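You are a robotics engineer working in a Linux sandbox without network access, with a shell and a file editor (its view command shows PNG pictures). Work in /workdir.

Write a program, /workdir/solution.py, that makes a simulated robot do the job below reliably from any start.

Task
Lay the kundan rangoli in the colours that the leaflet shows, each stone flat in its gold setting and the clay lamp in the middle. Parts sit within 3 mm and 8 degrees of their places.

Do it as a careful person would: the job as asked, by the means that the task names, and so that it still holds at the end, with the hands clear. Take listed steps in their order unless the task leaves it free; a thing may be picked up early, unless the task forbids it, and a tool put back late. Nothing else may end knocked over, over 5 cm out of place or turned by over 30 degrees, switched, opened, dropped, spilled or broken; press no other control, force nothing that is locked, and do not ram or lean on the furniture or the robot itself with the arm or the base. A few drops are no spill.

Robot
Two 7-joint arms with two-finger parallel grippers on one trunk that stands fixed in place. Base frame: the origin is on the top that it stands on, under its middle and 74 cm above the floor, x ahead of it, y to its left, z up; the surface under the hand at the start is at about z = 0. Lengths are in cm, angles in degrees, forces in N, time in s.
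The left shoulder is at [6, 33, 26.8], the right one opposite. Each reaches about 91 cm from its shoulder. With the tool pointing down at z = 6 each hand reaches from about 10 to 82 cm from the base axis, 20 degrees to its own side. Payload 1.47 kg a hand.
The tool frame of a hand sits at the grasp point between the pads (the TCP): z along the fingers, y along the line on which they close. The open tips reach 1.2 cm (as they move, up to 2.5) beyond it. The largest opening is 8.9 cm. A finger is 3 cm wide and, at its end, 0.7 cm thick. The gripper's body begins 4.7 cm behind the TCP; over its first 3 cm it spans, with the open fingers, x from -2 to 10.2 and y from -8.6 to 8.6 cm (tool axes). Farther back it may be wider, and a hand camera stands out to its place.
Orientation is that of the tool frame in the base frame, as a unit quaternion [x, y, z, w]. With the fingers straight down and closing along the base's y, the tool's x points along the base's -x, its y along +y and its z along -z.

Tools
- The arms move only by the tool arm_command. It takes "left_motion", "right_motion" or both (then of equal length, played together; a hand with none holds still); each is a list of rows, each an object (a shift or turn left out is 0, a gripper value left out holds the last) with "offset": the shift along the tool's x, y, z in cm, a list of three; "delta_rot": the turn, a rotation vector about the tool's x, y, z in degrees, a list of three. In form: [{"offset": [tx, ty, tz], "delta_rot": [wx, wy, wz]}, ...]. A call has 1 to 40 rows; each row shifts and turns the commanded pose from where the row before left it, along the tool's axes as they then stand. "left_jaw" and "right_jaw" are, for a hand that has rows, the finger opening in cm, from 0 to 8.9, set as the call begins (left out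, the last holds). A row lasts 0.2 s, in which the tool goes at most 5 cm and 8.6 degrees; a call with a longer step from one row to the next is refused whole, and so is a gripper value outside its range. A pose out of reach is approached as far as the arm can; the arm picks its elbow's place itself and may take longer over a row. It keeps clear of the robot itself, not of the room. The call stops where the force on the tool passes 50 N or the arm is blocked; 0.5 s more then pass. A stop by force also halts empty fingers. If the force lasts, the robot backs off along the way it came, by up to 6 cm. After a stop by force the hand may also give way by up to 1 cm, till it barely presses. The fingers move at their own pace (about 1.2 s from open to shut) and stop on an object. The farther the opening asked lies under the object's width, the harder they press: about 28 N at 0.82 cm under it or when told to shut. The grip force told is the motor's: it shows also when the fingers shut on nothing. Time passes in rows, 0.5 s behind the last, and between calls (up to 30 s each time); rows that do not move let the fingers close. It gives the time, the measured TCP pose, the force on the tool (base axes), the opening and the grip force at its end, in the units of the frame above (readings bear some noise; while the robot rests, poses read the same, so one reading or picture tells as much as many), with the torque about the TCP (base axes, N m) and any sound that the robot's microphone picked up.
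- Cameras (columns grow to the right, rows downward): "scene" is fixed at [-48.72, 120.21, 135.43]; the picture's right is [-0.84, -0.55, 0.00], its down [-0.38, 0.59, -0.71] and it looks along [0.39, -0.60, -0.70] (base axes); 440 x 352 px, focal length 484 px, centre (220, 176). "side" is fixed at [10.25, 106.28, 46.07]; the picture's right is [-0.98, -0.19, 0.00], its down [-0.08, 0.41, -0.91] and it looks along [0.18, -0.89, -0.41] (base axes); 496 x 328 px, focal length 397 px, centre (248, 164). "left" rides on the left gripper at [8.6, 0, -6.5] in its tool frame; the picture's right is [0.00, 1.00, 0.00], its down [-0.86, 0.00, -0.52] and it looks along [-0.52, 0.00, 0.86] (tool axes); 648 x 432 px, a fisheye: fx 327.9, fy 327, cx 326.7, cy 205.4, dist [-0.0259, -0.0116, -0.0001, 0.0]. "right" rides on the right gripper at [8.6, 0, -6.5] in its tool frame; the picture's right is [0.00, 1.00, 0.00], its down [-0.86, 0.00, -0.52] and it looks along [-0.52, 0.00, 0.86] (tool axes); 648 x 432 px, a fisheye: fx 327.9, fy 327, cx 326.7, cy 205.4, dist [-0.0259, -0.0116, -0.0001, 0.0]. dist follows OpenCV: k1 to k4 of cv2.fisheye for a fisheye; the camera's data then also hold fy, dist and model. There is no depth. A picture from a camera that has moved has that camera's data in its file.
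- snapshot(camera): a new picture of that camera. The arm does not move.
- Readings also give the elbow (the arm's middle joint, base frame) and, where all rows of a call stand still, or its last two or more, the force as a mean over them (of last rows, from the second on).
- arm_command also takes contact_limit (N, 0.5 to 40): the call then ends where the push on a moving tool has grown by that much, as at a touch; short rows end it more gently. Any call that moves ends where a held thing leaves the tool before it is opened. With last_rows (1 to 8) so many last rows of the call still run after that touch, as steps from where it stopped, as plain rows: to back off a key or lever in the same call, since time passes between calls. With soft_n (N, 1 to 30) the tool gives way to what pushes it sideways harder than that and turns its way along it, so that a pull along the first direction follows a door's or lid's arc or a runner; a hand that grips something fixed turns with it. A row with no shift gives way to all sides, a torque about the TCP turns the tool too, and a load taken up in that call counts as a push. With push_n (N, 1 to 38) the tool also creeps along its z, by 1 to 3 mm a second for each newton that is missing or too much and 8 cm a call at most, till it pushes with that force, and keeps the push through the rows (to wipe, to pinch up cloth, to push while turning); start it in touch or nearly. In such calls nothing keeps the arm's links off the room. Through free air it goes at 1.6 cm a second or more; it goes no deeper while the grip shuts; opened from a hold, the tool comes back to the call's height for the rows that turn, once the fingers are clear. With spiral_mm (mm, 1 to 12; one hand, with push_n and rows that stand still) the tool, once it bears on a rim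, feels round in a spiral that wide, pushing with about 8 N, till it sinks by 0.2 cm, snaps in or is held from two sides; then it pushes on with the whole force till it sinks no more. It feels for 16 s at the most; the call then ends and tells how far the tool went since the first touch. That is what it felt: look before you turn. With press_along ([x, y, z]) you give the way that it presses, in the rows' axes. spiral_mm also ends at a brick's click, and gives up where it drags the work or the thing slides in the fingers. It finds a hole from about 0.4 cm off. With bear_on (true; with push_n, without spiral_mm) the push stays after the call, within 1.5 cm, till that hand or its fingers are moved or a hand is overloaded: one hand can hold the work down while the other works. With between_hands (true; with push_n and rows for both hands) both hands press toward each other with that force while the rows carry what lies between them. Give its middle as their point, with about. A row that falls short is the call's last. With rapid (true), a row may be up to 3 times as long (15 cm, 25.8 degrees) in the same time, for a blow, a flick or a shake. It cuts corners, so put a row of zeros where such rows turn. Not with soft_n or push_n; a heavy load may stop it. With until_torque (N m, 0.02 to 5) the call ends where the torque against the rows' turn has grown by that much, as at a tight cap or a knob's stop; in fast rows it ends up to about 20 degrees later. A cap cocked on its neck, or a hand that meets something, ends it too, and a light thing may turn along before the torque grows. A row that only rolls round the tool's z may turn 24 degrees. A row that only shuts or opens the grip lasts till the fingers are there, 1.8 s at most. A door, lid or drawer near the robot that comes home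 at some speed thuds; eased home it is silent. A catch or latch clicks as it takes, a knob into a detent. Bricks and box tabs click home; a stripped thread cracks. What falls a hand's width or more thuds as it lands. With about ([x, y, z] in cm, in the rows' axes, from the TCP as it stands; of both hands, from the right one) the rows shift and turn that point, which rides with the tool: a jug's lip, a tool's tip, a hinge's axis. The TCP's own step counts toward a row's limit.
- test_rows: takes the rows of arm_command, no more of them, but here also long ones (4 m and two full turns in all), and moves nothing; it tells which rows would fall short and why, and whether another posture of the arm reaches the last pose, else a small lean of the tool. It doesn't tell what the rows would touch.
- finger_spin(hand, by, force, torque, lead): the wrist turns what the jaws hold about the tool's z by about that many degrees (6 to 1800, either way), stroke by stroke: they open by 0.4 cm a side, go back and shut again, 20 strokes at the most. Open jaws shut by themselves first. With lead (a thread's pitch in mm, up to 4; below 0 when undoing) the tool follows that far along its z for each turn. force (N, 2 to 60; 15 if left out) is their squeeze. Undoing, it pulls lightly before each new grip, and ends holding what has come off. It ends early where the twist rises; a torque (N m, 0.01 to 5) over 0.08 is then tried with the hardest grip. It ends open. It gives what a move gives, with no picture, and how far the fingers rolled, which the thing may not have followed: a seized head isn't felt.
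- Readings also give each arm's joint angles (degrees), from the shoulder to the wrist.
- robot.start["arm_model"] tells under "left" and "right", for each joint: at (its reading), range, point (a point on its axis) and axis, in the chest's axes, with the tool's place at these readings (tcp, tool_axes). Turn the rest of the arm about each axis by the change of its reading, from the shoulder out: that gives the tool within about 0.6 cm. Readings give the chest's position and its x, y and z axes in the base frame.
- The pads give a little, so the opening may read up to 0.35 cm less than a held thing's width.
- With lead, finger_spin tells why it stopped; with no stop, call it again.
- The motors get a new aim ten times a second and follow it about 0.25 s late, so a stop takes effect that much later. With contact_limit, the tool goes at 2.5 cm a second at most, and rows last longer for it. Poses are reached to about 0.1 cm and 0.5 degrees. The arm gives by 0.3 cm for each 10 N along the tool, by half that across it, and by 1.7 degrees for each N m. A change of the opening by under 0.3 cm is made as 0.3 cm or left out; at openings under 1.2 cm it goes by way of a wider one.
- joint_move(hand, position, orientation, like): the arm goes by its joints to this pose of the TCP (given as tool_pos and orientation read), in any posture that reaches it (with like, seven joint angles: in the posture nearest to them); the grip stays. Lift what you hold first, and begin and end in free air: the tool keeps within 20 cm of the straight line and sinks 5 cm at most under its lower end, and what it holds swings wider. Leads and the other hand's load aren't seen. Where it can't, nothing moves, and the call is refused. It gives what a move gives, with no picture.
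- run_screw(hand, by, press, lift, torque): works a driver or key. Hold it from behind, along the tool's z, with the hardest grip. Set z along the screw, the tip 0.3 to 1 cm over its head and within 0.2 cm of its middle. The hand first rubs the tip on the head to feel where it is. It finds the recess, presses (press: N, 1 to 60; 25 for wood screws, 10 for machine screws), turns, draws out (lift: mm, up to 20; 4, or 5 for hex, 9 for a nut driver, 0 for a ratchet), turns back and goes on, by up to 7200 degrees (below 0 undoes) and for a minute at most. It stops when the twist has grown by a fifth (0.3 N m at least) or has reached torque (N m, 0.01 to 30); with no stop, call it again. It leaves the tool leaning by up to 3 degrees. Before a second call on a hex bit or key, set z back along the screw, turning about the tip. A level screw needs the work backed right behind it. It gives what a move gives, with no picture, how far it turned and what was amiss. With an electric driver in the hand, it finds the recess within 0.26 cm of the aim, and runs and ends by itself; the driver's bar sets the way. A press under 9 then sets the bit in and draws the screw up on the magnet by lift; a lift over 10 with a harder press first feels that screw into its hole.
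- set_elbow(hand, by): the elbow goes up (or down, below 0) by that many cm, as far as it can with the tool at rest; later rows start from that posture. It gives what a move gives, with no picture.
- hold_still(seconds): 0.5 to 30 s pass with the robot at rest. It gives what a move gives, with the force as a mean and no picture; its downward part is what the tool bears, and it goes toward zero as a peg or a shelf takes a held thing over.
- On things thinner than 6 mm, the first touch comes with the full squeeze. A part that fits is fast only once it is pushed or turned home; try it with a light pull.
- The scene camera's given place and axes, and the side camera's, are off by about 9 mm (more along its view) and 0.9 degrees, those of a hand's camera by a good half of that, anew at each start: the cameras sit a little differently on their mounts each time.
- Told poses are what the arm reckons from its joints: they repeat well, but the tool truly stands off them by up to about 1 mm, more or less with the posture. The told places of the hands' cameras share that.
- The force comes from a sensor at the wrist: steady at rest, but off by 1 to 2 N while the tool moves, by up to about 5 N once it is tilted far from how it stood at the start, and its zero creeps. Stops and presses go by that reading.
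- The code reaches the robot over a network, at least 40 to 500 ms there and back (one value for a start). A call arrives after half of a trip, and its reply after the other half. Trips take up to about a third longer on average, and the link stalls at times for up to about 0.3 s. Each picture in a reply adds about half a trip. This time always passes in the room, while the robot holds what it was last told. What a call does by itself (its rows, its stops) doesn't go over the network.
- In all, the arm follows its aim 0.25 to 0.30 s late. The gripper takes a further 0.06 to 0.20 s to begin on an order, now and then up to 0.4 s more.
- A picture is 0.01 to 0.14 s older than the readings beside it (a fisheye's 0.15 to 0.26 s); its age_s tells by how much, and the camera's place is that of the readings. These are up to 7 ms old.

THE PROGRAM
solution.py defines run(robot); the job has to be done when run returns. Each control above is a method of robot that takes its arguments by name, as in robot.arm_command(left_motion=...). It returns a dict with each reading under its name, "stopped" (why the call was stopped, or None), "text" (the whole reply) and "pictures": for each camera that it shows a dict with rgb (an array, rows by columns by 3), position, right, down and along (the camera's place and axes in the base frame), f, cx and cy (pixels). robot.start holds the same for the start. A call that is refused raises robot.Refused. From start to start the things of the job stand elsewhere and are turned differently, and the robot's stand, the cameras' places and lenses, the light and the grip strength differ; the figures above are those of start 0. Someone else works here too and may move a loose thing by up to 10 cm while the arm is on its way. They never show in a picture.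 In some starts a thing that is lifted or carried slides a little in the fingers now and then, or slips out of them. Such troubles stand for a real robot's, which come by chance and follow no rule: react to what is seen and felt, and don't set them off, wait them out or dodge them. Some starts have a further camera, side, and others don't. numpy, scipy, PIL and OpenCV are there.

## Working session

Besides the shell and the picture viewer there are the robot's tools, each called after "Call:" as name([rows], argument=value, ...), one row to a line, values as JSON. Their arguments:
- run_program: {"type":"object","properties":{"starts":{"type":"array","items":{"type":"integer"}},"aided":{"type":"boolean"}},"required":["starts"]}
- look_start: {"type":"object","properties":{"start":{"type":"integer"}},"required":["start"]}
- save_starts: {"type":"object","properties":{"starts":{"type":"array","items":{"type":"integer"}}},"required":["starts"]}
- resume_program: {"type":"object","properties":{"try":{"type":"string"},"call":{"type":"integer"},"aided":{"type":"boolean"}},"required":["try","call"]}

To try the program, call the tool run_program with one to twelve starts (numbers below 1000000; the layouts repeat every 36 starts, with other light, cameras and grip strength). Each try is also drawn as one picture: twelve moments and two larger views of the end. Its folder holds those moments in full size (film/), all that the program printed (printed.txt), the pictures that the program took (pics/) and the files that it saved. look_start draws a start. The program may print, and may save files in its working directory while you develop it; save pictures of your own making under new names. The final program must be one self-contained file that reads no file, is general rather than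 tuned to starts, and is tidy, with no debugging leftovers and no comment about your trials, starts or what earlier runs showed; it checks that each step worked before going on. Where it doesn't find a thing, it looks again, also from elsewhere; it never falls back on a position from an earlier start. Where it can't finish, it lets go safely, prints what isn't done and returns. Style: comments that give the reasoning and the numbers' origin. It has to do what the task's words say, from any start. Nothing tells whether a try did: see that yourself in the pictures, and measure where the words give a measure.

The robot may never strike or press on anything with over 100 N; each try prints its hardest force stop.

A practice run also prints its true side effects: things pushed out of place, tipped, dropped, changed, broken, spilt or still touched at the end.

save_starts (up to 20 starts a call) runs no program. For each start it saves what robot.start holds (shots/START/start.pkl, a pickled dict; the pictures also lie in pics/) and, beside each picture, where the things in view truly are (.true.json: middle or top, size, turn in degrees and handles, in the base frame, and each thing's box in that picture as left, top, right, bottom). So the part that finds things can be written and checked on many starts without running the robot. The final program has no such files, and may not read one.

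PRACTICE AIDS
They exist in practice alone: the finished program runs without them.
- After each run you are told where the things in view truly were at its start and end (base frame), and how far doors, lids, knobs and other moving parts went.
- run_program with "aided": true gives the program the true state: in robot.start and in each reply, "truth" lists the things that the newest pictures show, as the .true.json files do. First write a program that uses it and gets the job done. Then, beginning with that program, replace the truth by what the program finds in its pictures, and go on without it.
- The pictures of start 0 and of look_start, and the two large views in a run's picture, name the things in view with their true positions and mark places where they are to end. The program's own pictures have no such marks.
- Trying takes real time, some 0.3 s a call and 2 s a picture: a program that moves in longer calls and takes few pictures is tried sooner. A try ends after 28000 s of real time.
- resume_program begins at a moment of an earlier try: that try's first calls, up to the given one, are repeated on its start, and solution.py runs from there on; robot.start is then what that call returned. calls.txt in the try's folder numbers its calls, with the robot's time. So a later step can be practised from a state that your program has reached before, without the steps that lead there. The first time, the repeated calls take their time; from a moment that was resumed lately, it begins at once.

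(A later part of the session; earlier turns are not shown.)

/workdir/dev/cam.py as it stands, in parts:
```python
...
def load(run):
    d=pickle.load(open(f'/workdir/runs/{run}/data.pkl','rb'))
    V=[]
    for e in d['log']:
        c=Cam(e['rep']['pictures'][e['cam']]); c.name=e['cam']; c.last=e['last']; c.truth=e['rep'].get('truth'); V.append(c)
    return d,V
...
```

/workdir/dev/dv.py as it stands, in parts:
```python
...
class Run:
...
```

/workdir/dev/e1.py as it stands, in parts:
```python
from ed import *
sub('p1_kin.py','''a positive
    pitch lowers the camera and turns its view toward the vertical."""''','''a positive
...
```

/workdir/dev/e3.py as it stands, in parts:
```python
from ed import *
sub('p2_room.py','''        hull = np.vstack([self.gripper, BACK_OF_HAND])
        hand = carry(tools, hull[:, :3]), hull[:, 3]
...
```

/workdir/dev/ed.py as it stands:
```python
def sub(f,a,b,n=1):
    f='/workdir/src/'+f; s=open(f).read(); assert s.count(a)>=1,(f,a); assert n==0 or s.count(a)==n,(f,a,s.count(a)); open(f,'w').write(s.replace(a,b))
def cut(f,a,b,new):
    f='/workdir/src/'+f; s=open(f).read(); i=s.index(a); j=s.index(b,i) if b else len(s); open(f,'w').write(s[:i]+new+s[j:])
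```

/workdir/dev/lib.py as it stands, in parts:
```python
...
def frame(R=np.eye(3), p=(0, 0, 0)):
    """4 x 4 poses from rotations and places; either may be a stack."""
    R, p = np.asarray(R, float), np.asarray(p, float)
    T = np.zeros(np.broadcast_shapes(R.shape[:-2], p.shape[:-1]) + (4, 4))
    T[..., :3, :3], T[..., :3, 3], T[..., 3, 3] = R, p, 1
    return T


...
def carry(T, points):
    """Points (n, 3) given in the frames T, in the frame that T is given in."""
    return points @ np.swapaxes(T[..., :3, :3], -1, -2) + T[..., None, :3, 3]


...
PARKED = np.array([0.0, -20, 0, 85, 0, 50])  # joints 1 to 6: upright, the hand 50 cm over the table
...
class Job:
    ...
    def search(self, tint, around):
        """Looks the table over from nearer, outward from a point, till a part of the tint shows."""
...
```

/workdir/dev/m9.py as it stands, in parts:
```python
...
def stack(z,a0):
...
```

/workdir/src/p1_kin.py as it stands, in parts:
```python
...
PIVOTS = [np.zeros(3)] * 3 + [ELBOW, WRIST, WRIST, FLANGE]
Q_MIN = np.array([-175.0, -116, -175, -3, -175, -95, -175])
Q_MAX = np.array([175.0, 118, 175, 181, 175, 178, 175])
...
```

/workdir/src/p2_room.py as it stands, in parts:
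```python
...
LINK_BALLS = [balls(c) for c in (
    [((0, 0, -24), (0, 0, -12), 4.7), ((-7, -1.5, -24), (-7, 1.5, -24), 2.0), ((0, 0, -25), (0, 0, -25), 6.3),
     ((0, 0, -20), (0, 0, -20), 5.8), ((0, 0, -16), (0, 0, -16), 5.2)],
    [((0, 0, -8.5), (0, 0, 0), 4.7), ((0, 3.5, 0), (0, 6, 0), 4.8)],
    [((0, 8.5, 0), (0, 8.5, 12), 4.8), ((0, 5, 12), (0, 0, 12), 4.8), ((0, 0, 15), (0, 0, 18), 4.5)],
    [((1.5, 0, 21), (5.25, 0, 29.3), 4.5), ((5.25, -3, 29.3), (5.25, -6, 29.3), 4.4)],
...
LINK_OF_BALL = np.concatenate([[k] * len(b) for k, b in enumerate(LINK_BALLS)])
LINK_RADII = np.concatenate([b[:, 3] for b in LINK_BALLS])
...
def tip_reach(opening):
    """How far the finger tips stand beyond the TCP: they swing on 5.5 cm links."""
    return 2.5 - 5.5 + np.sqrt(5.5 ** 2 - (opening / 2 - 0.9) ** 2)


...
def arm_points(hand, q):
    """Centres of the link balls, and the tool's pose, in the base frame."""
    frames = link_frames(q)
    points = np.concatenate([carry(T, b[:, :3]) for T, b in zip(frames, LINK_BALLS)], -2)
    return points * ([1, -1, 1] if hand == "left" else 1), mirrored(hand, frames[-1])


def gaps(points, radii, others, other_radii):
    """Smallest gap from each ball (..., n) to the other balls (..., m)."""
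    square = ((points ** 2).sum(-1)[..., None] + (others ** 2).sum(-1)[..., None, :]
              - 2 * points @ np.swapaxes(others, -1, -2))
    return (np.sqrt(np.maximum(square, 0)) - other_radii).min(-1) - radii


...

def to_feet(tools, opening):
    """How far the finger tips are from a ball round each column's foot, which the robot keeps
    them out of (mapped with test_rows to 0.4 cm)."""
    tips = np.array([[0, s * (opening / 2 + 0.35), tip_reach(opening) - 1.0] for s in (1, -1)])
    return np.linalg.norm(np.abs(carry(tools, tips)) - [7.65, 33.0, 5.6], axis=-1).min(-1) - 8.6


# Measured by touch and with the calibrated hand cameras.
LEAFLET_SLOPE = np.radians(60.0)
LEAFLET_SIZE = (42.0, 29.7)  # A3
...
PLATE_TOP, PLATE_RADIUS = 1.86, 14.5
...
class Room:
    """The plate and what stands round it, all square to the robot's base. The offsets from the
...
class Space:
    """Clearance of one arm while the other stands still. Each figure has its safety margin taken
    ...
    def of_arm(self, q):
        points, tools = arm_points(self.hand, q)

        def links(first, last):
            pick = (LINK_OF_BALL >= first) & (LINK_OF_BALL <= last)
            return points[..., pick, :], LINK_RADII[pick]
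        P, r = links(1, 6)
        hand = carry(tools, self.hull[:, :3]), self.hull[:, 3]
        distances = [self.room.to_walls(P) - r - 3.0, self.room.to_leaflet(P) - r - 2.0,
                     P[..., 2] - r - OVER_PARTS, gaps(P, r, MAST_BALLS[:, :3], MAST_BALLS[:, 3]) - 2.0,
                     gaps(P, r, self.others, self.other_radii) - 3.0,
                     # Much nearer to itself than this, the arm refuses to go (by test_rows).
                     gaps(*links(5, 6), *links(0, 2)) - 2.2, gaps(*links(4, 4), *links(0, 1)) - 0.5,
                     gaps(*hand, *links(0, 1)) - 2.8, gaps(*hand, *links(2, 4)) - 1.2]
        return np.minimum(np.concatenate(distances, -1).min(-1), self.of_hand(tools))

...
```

```bash
cd /workdir && cat > dev/k7.py <<'E'
from dv import *
from scipy.optimize import least_squares
D=pickle.load(open('../tmp/selfc3.pkl','rb'))
old=pickle.load(open('../tmp/selfc.pkl','rb'))
S=[(e['qq'],e['opening'],e) for e in D]+[((o[1][0]+o[2][0])/2,3.6,None) for o in old if 'body' in o[0]]
Q=np.array([s[0] for s in S]); W=np.array([s[1] for s in S])
pts,tools=arm_points('right',Q)
F=carry(tools,np.stack([np.stack([0*W,s*(W/2+.35),tip_reach(W)-1],1) for s in (1,-1)],1))-[6,-33,0]
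sel=np.array([s[2] is not None and s[2]['pitch'] in (-40,-28,56) and s[2]['a']==120 and s[2]['z']<9 for s in S])
def res(x): return np.linalg.norm(F-[x[0],0,x[1]],axis=-1).min(1)-x[2]
r=least_squares(lambda x:res(x)[sel],[-3,5,8],loss='soft_l1',f_scale=.1); print(r.x,res(r.x)[sel], res(r.x).min())
room=Room(frame(p=[34.5,-3,PLATE_TOP]))
for k,(q,w,e) in enumerate(S):
    sp=Space(room,'right',np.append(PARKED,0),w); f=min(sp.of_arm(q),res(r.x)[k]-.3)
    if f>-0.1 and (e is None or e['a'] in (0,120)):
        def links(a,b):
            p=(LINK_OF_BALL>=a)&(LINK_OF_BALL<=b); return pts[k,p],LINK_RADII[p]
        H=carry(tools[k],sp.hull[:,:3]),sp.hull[:,3]
        g=np.linalg.norm(links(5,6)[0][:,None]-links(0,2)[0],axis=-1)-links(5,6)[1][:,None]-links(0,2)[1]; i,j=np.unravel_index(g.argmin(),g.shape)
        print('%.1f'%f,q.round(),tools[k,:3,3].round(),e and (e['pitch'],e['y'],e['z']),'56-02 %.1f'%g.min(),np.vstack(LINK_BALLS[5:])[i],np.vstack(LINK_BALLS[:3])[j],'4-01 %.1f'%gaps(*links(4,4),*links(0,1)).min(),'h01 %.1f h24 %.1f'%(gaps(*H,*links(0,1)).min(),gaps(*H,*links(2,4)).min()))
E
cd dev; python3 k7.py | cut -c1-220
```

```text
[-2.5   5.69  8.37] [-0.06  0.06 -0.01 -0.22 -0.03  0.08  0.13  0.09  0.11 -0.17  0.02  0.1   0.01  0.08 -0.21 -0.39 -0.04 -0.01] -0.3876679943380896
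0.3 [ 55. -51. -59. 163. -26.  94.  33.] [ 16. -33.  12.] (-40, 0, 12) 56-02 9.5 [-2.5  0.  49.   4. ] [ 0.   0.  12.   4.8] 4-01 14.6 h01 3.2 h24 11.9
0.7 [ 42. -73. -78. 181. -79.  72. -47.] [ 24. -33.   3.] (0, -90, 3) 56-02 2.9 [-2.5   2.   63.55  4.  ] [0.  0.  0.  4.7] 4-01 9.0 h01 4.5 h24 15.4
0.1 [ 56. -36. -89. 165. -28.  64.  40.] [ 18. -33.   3.] (-40, 35, 3) 56-02 9.0 [-2.5  0.  49.   4. ] [ 0.   0.  12.   4.8] 4-01 13.9 h01 5.1 h24 18.5
0.1 [ 93. -27. -83. 164. -38.  70.  16.] [ 18. -33.   3.] (-40, -35, 3) 56-02 9.3 [-2.5  0.  49.   4. ] [ 0.   0.  12.   4.8] 4-01 14.3 h01 5.1 h24 19.0
-0.1 [ 34. -54. -64. 172. -34.  74.  50.] [ 18. -33.   7.] (-28, 35, 7) 56-02 6.8 [-2.5  0.  49.   4. ] [ 0.   0.  12.   4.8] 4-01 11.7 h01 4.3 h24 13.6
-0.1 [ 65. -51. -59. 171. -43.  83.  17.] [ 18. -33.   7.] (-28, -35, 7) 56-02 7.3 [-2.5  0.  49.   4. ] [ 0.   0.  12.   4.8] 4-01 12.2 h01 4.3 h24 15.1
0.5 [ 42. -73. -78. 181. -79.  73. -47.] [ 24. -33.   3.] (0, -90, 3) 56-02 2.9 [-2.5   2.   63.55  4.  ] [0.  0.  0.  4.7] 4-01 9.0 h01 3.3 h24 15.4
0.1 [  88.  -27. -119.  154.   -9.   68. -154.] [ 19. -33.   3.] (56, 40, 3) 56-02 12.2 [-2.5  0.  49.   4. ] [ 0.   0.  12.   4.8] 4-01 17.4 h01 6.1 h24 17.9
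-0.0 [ 135.  -30. -117.  152.  -35.   81. -163.] [ 19. -33.   3.] (56, -40, 3) 56-02 12.8 [-2.5  0.  49.   4. ] [ 0.   0.  12.   4.8] 4-01 18.1 h01 6.0 h24 16.7
1.6 [   5.   -1.   34.  158. -188.  -24.  -67.] [ 21. -24.   3.] None 56-02 6.3 [-10.1   0.   62.    4.1] [0.  8.5 3.  4.8] 4-01 14.2 h01 4.4 h24 7.4
```

```bash
cd /workdir/dev && cat > e4.py <<'E'
from ed import *
cut('p2_room.py','def to_feet','# Measured by touch','''def to_feet(tools, opening):
    """How far the finger tips are from a bulge round each column's foot, which the robot keeps
    them out of (mapped with test_rows to 0.4 cm)."""
    P = carry(tools, np.array([[0, s * (opening / 2 + 0.35), tip_reach(opening) - 1.0] for s in (1, -1)]))
    x, y, z = P[..., 0] - np.clip(P[..., 0], 3.5, 7.65), np.abs(P[..., 1]) - 33.0, P[..., 2] - 5.6
    return np.sqrt(x * x + y * y + z * z).min(-1) - 8.6


''')
sub('p2_room.py','gaps(*links(5, 6), *links(0, 2)) - 2.2','gaps(*links(5, 6), *links(0, 2)) - 3.2')
sub('p1_kin.py','''Q_MIN = np.array([-175.0, -116, -175, -3, -175, -95, -175])''','''# Joint 6 is kept to one side of straight: through there, joint_move often finds no way.
Q_MIN = np.array([-175.0, -116, -175, -3, -175, 5, -175])''')
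E
python3 e4.py; cd ..; ./build.sh; cd dev; (python3 plan_all.py 24 23 5 28 27 29 3 9 6 > ../tmp/pa1.txt & python3 plan_all.py 18 33 31 12 35 1 2 4 7 11 > ../tmp/pa2.txt; wait); cat ../tmp/pa1.txt ../tmp/pa2.txt
```

```text
24 (34.5, -13) 7s dro[14.  2.] t0 v2 l aside c39 tilt24; oct[  7. -42.] t0 v2 r aside c54 tilt56
23 (34.5, -3) 7s dia[ 17. -31.] t90 v2 r aside c83 tilt34; oct[ 10. -43.] t0 v2 r aside c37 tilt32; oct[ 4. 20.] t0 v2 l S c52 tilt16
5 (29.5, 2) 6s dia[ 24. -42.] t0 v2 l S c66 tilt16; dia[18. 34.] t0 v2 r S c51 tilt8; oct[13. 43.] t0 v2 l aside c40 tilt32
28 (29.5, 2) 9s dia[ 7. -8.] t0 v2 l S c51 tilt8; dia[ 9. 44.] t0 v2 l aside c40 tilt32; dia[ 16. -32.] t0 v2 l aside c71 tilt16; oct[  8. -23.] t0 v2 r aside c44 tilt40
27 (34.5, -3) 8s dro[ 16. -30.] t0 v2 l aside c81 tilt20; oct[20. 34.] t0 v2 r S c50 tilt8
29 (34.5, -3) 9s dro[15. 39.] t0 v2 l aside c109 tilt24; oct[ 15. -44.] t180 v2 r aside c146 tilt40; oct[11. 22.] t0 v2 l S c52 tilt16
3 (34.5, -3) 8s dro[  7. -20.] t0 v2 r aside c55 tilt32; oct[ 17. -26.] t90 v2 r aside c59 tilt40
9 (34.5, 7) 9s dro[12. 23.] t0 v2 l aside c55 tilt32; dia[ 53. -26.] t90 v2 r aside c75 tilt27
6 (29.5, -3) 6s oct[ 14. -28.] t0 v2 l S c77 tilt16
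18 (34.5, 7) 7s dro[14. 18.] t0 v2 r S c50 tilt8; oct[ 9. -2.] t0 v2 l aside c39 tilt32
33 (34.5, 17) 6s dia[ 17. -26.] t0 v2 l S c51 tilt8
31 (34.5, -3) 5s oct[ 19. -36.] t0 v2 l S c50 tilt8
12 (34.5, 7) 6s dia[ 16. -18.] t90 v2 r aside c83 tilt48; oct[29. 50.] t90 v2 l aside c58 tilt16
35 (34.5, 7) 6s dro[25. 38.] t0 v2 r S c50 tilt8; dia[14. 22.] t0 v2 r S c69 tilt16
1 (34.5, 7) 6s dro[16. 22.] t0 v2 r S c64 tilt16
2 (34.5, -3) 8s dia[  8. -22.] t0 v2 r aside c40 tilt32
4 (34.5, 7) 9s dro[11. 20.] t0 v2 l aside c58 tilt24; dia[ 53. -18.] t90 v2 r aside c81 tilt25
7 (34.5, 7) 7s dro[38. 50.] t0 v2 l S c56 tilt16; dia[ 16. -29.] t0 v2 l S c51 tilt8; dia[21. 36.] t0 v2 r S c51 tilt8; oct[16. 24.] t0 v2 r S c50 tilt8
11 (34.5, 12) 10s dro[ 7. 19.] t0 v2 l aside c51 tilt24; dro[15. 19.] t0 v2 r S c50 tilt8; dia[ 53. -28.] t90 v2 r aside c82 tilt16; oct[44. 50.] t90 v2 l aside c57 tilt40
```

```bash
cd /workdir && cat > dev/k8.py <<'E'
from dv import *
import re
for name in sys.argv[1:]:
    R=Run(name); by={}
    for e in R.log:
        if e[0]=='held': by.setdefault(e[2],[]).append([*e[4][[0,1,4]],e[5]])
    for t,v in by.items():
        v=np.array(v); print(name,t,len(v),'dx',np.percentile(v[:,0],[0,50,100]),'dy',np.percentile(v[:,1],[0,50,100]),'pitch',np.percentile(v[:,2],[0,50,100]).round(1),'score',np.percentile(v[:,3],[0,50]))
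E
cd dev; python3 k8.py 016_start0 016_start24 016_start7 016_start29 | cut -c5-; grep -h -B5 "has moved" ../runs/016_start*/log.txt | grep -v "plate\|joint_move" | cut -c1-130
```

```text
start0 clay 5 dx [-0.1  -0.05 -0.01] dy [-0.01  0.01  0.01] pitch [-2.9 -1.6  0.4] score [0.68 0.72]
start0 red 12 dx [-0.05  0.01  0.04] dy [-0.    0.01  0.04] pitch [-1.7 -0.1  0.5] score [0.52 0.61]
start0 green 11 dx [-0.07  0.01  0.07] dy [0.02 0.03 0.05] pitch [-1.6  0.3  0.7] score [0.68 0.71]
start0 orange 9 dx [-0.03  0.04  0.11] dy [0.   0.02 0.04] pitch [-0.2  0.5  1.7] score [0.41 0.58]
start0 blue 9 dx [-0.01  0.03  0.06] dy [0.   0.04 0.05] pitch [-2.1 -0.   0.9] score [0.62 0.71]
start0 yellow 10 dx [-0.04 -0.01  0.06] dy [-0.02 -0.    0.03] pitch [-1.4 -0.   1.3] score [0.55 0.62]
start0 pink 15 dx [-0.    0.03  0.07] dy [0.03 0.04 0.07] pitch [-1.3  0.1  0.4] score [0.44 0.67]
start24 clay 3 dx [-0.04 -0.01 -0.01] dy [0.01 0.01 0.02] pitch [-0.8 -0.7 -0. ] score [0.62 0.64]
start24 red 12 dx [-0.02  0.02  0.08] dy [0.01 0.02 0.04] pitch [-1.4 -0.1  3.2] score [0.5  0.69]
start24 green 13 dx [-0.04 -0.02  0.02] dy [-0.01  0.01  0.02] pitch [-1.2  1.1  1.8] score [0.54 0.68]
start24 blue 10 dx [-0.02  0.02  0.17] dy [-0.    0.01  0.05] pitch [-2.4  0.1  1.7] score [0.49 0.69]
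start24 orange 14 dx [-0.07  0.01  0.18] dy [0.01 0.02 0.07] pitch [-0.3  0.9  2.5] score [0.48 0.65]
start24 pink 10 dx [-0.02  0.    0.02] dy [-0.    0.02  0.03] pitch [-0.4  0.2  1.1] score [0.62 0.7 ]
start24 yellow 12 dx [-0.04 -0.01  0.02] dy [-0.    0.02  0.04] pitch [-1.3  0.5  0.8] score [0.53 0.67]
start7 clay 5 dx [-0.01  0.02  0.03] dy [0.   0.   0.01] pitch [-1.4 -1.3 -0.7] score [0.65 0.69]
start7 red 11 dx [-0.01  0.02  0.07] dy [0.01 0.02 0.03] pitch [-0.9 -0.4  0.9] score [0.54 0.65]
start7 green 15 dx [-0.05  0.01  0.22] dy [-0.02  0.    0.01] pitch [-0.8  0.1  6.8] score [0.59 0.69]
start7 blue 10 dx [-0.02  0.04  0.17] dy [-0.    0.01  0.01] pitch [-0.3  1.   1.9] score [0.6  0.71]
start7 orange 9 dx [-0.03 -0.    0.11] dy [-0.01  0.01  0.02] pitch [-1.  -0.1  2.4] score [0.45 0.64]
start7 yellow 9 dx [-0.03  0.01  0.05] dy [-0.02 -0.    0.  ] pitch [-1.1 -0.2  0.5] score [0.62 0.69]
start7 pink 11 dx [-0.03 -0.01  0.08] dy [-0.02  0.02  0.04] pitch [-1.3 -0.2  0.3] score [0.44 0.66]
start29 clay 6 dx [-0.03  0.02  0.03] dy [0.04 0.04 0.04] pitch [-1.2 -0.9  0. ] score [0.69 0.71]
start29 red 8 dx [-0.03  0.    0.13] dy [0.03 0.03 0.05] pitch [-1.5  0.5  3.2] score [0.59 0.68]
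start29 green 5 dx [-0.03 -0.01  0.06] dy [0.02 0.02 0.03] pitch [-1.  -0.8  0.3] score [0.67 0.74]
[  60  136]     arm_command right at [ 31.11 -15.69  10.85] w 5.14 F [0.0, 0.1, -0.4]   
[  62  138]   held 62 d [-0.06  0.   -0.  ] pitch -1.6 score 0.75 
[  63  142]     arm_command right at [34.49 17.03  6.27] w 5.14 F [0.0, -0.2, -0.8]   
[  64  142]   held 64 d [-0.01 -0.01 -0.  ] pitch -2.9 score 0.68 
[  64  142]   !! SETBACK the clay lamp has moved in the fingers (fit 0.68)
--
[ 178  361]     arm_command right at [ 10.59 -54.31  10.71] w 3.28 F [1.1, -0.3, -0.7]   
[ 181  367]   held 181 d [0.05 0.01 0.01] pitch 2.3 score 0.70 
[ 182  371]     arm_command right at [ 34.51 -19.2    6.  ] w 3.28 F [0.9, -0.4, -0.3]   
[ 183  371]   held 183 d [0.05 0.01 0.  ] pitch 3.2 score 0.70 
[ 183  371]   !! SETBACK the red drop has moved in the fingers (fit 0.70)
--
[ 255  523]   held 255 d [0.06 0.02 0.  ] pitch 2.5 score 0.56 
[ 256  527]     arm_command left at [29.19 -3.63  4.97] w 2.52 F [0.3, 0.2, 0.9] STOP:in row 15 (left hand): the force on the tool
[ 257  527]   touch 257 height 0.00 xy [ 0.01 -0.03] turn [-0.22 -0.12  0.1 ]
[ 257  527]   held 257 d [0.18 0.02 0.  ] pitch 1.5 score 0.50 
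[ 257  527]   !! SETBACK the orange diamond has moved in the fingers (fit 0.50)
--
[ 307  630]     arm_command right at [ 41.52 -50.27  10.42] w 2.52 F [0.3, 0.0, -0.5]   
[ 309  632]   held 309 d [0.11 0.06 0.  ] pitch 0.7 score 0.70 
[ 310  636]     arm_command right at [ 45.32 -13.1    5.82] w 2.52 F [0.5, 0.0, -0.4]   
[ 311  636]   held 311 d [0.18 0.07 0.  ] pitch 1.1 score 0.66 
[ 311  636]   !! SETBACK the orange diamond has moved in the fingers (fit 0.66)
--
[ 323  663]   refit 323 [ 48.46 -49.47   1.98] tilt 0.1 yaw 86.5 score 0.93 
[ 324  668]     arm_command right at [ 48.46 -49.43   4.05] w 3.6 F [0.7, 0.2, -0.1]   
[ 325  668]   refit 325 [ 48.47 -49.46   2.01] tilt 0.1 yaw 86.6 score 0.89 
[ 326  672]     arm_command right at [ 48.46 -49.42  10.43] w 2.52 F [0.7, 0.0, -0.5]   
[ 328  675]   held 328 d [0.17 0.05 0.  ] pitch -2.4 score 0.49 
[ 328  675]   !! SETBACK the blue diamond has moved in the fingers (fit 0.49)
--
[ 110  222]     arm_command right at [ 40.58 -50.48  10.36] w 3.28 F [-0.3, -0.2, -0.1]   
[ 112  227]   held 112 d [0.05 0.04 0.01] pitch 1.0 score 0.59 
[ 113  230]     arm_command right at [39.94  0.13  5.85] w 3.28 F [-0.6, 0.1, -0.2]   
[ 114  230]   held 114 d [0.13 0.05 0.01] pitch 3.2 score 0.63 
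[ 114  230]   !! SETBACK the red drop has moved in the fingers (fit 0.63)
--
[ 148  270]   refit 148 [27.74 42.51  1.93] tilt 0.1 yaw 170.7 score 0.86 
[ 149  274]     arm_command left at [28.74 42.42  4.09] w 4.35 F [0.0, -0.1, 0.3]   
[ 150  274]   refit 150 [27.74 42.51  1.94] tilt 0.2 yaw 170.7 score 0.75 
[ 151  279]     arm_command left at [29.24 42.36 10.49] w 3.27 F [0.4, -0.3, 0.0]   
[ 153  281]   held 153 d [ 0.22 -0.02  0.01] pitch 6.8 score 0.59 
[ 153  281]   !! SETBACK the green drop has moved in the fingers (fit 0.59)
--
[ 435  849]     arm_command right at [ 24.02 -28.8   10.48] w 2.52 F [0.4, 1.2, -0.7]   
[ 444  856]   held 444 d [ 0.17 -0.    0.01] pitch -0.1 score 0.62 
[ 444  856]   !! SETBACK the blue diamond has moved in the fingers (fit 0.62)
```

```bash
cd /workdir && cat > dev/st.py <<'E'
import re,sys,glob,collections
for d in sorted(x for a in sys.argv[1:] for x in glob.glob('/workdir/runs/%s*'%a)):
    out=[]; seq=None
    for l in open(d+'/log.txt'):
        m=re.search(r'== handle (\w+) (\w+)',l)
        if m or 'END' in l:
            if seq: out.append(name+':'+hand+','.join(seq))
            if m: name=m.group(2)[:2]; seq=[]
        m=re.search(r'grasp (left|right)',l)
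        if m: hand=m.group(1)[0]
        m=re.search(r'touch \d+ height (\S+) xy \[\s*(\S+)\s+(\S+?)\s*\]',l)
        if m: seq.append('%d'%round(100*float(m.group(1))))
    print(d[14:],' '.join(out))
E
python3 dev/st.py 016 01[01] 009
```

```text
Traceback (most recent call last):
  File "/workdir/dev/st.py", line 4, in <module>
    for l in open(d+'/log.txt'):
             ~~~~^^^^^^^^^^^^^^
FileNotFoundError: [Errno 2] No such file or directory: '/workdir/runs/009_start7/log.txt'
```

```bash
cd /workdir && python3 dev/st.py 016; ls runs/
```

```text
016_start0 la:r2 dr:r-7 dr:r22,-6 dr:l27,33,-1 dr:l20,39,-3 dr:l-4 dr:l-11 di:l1 di:l0 di:l1 di:r-5 di:r-6 di:r-2 oc:r20,-6 oc:r-9 oc:r0 oc:l-7 oc:l21,36,21,35,29,27,-3 oc:l-6
016_start24 la:r-1 dr:r1 dr:l-7 dr:l28,28,23,29,-3 dr:l-5 dr:r22,-5 dr:l-3 di:l2 di:l0 di:l3 di:r1 di:r-8 di:l-4 di:l-1 oc:l-2 oc:l-5 oc:l31,-1 oc:r27,22,31,-5 oc:r-1 oc:r-3
016_start29 la:r29,37,44,3 dr:r-4 dr:l-3 dr:l18,25,-3
016_start7 la:r26,34,0 dr:r19,23,-7 dr:r-4 dr:l-8 dr:l26,36,22,29,37,-2 dr:l-10 dr:r-4 di:r-7 di:r-11 di:r-1 di:l5 di:l7 di:r2 oc:r-2 oc:r-9 oc:r0 oc:r18,31,-8 oc:l3 oc:l-8
003_start7
004_start0
005_start0
006_start0
007_start0
008_start0
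008_start7
009_start7
010_start29
011_start29
012_start29
013_start29
014_start29
015_start29
016_start0
016_start24
016_start29
016_start7
017_start29
```

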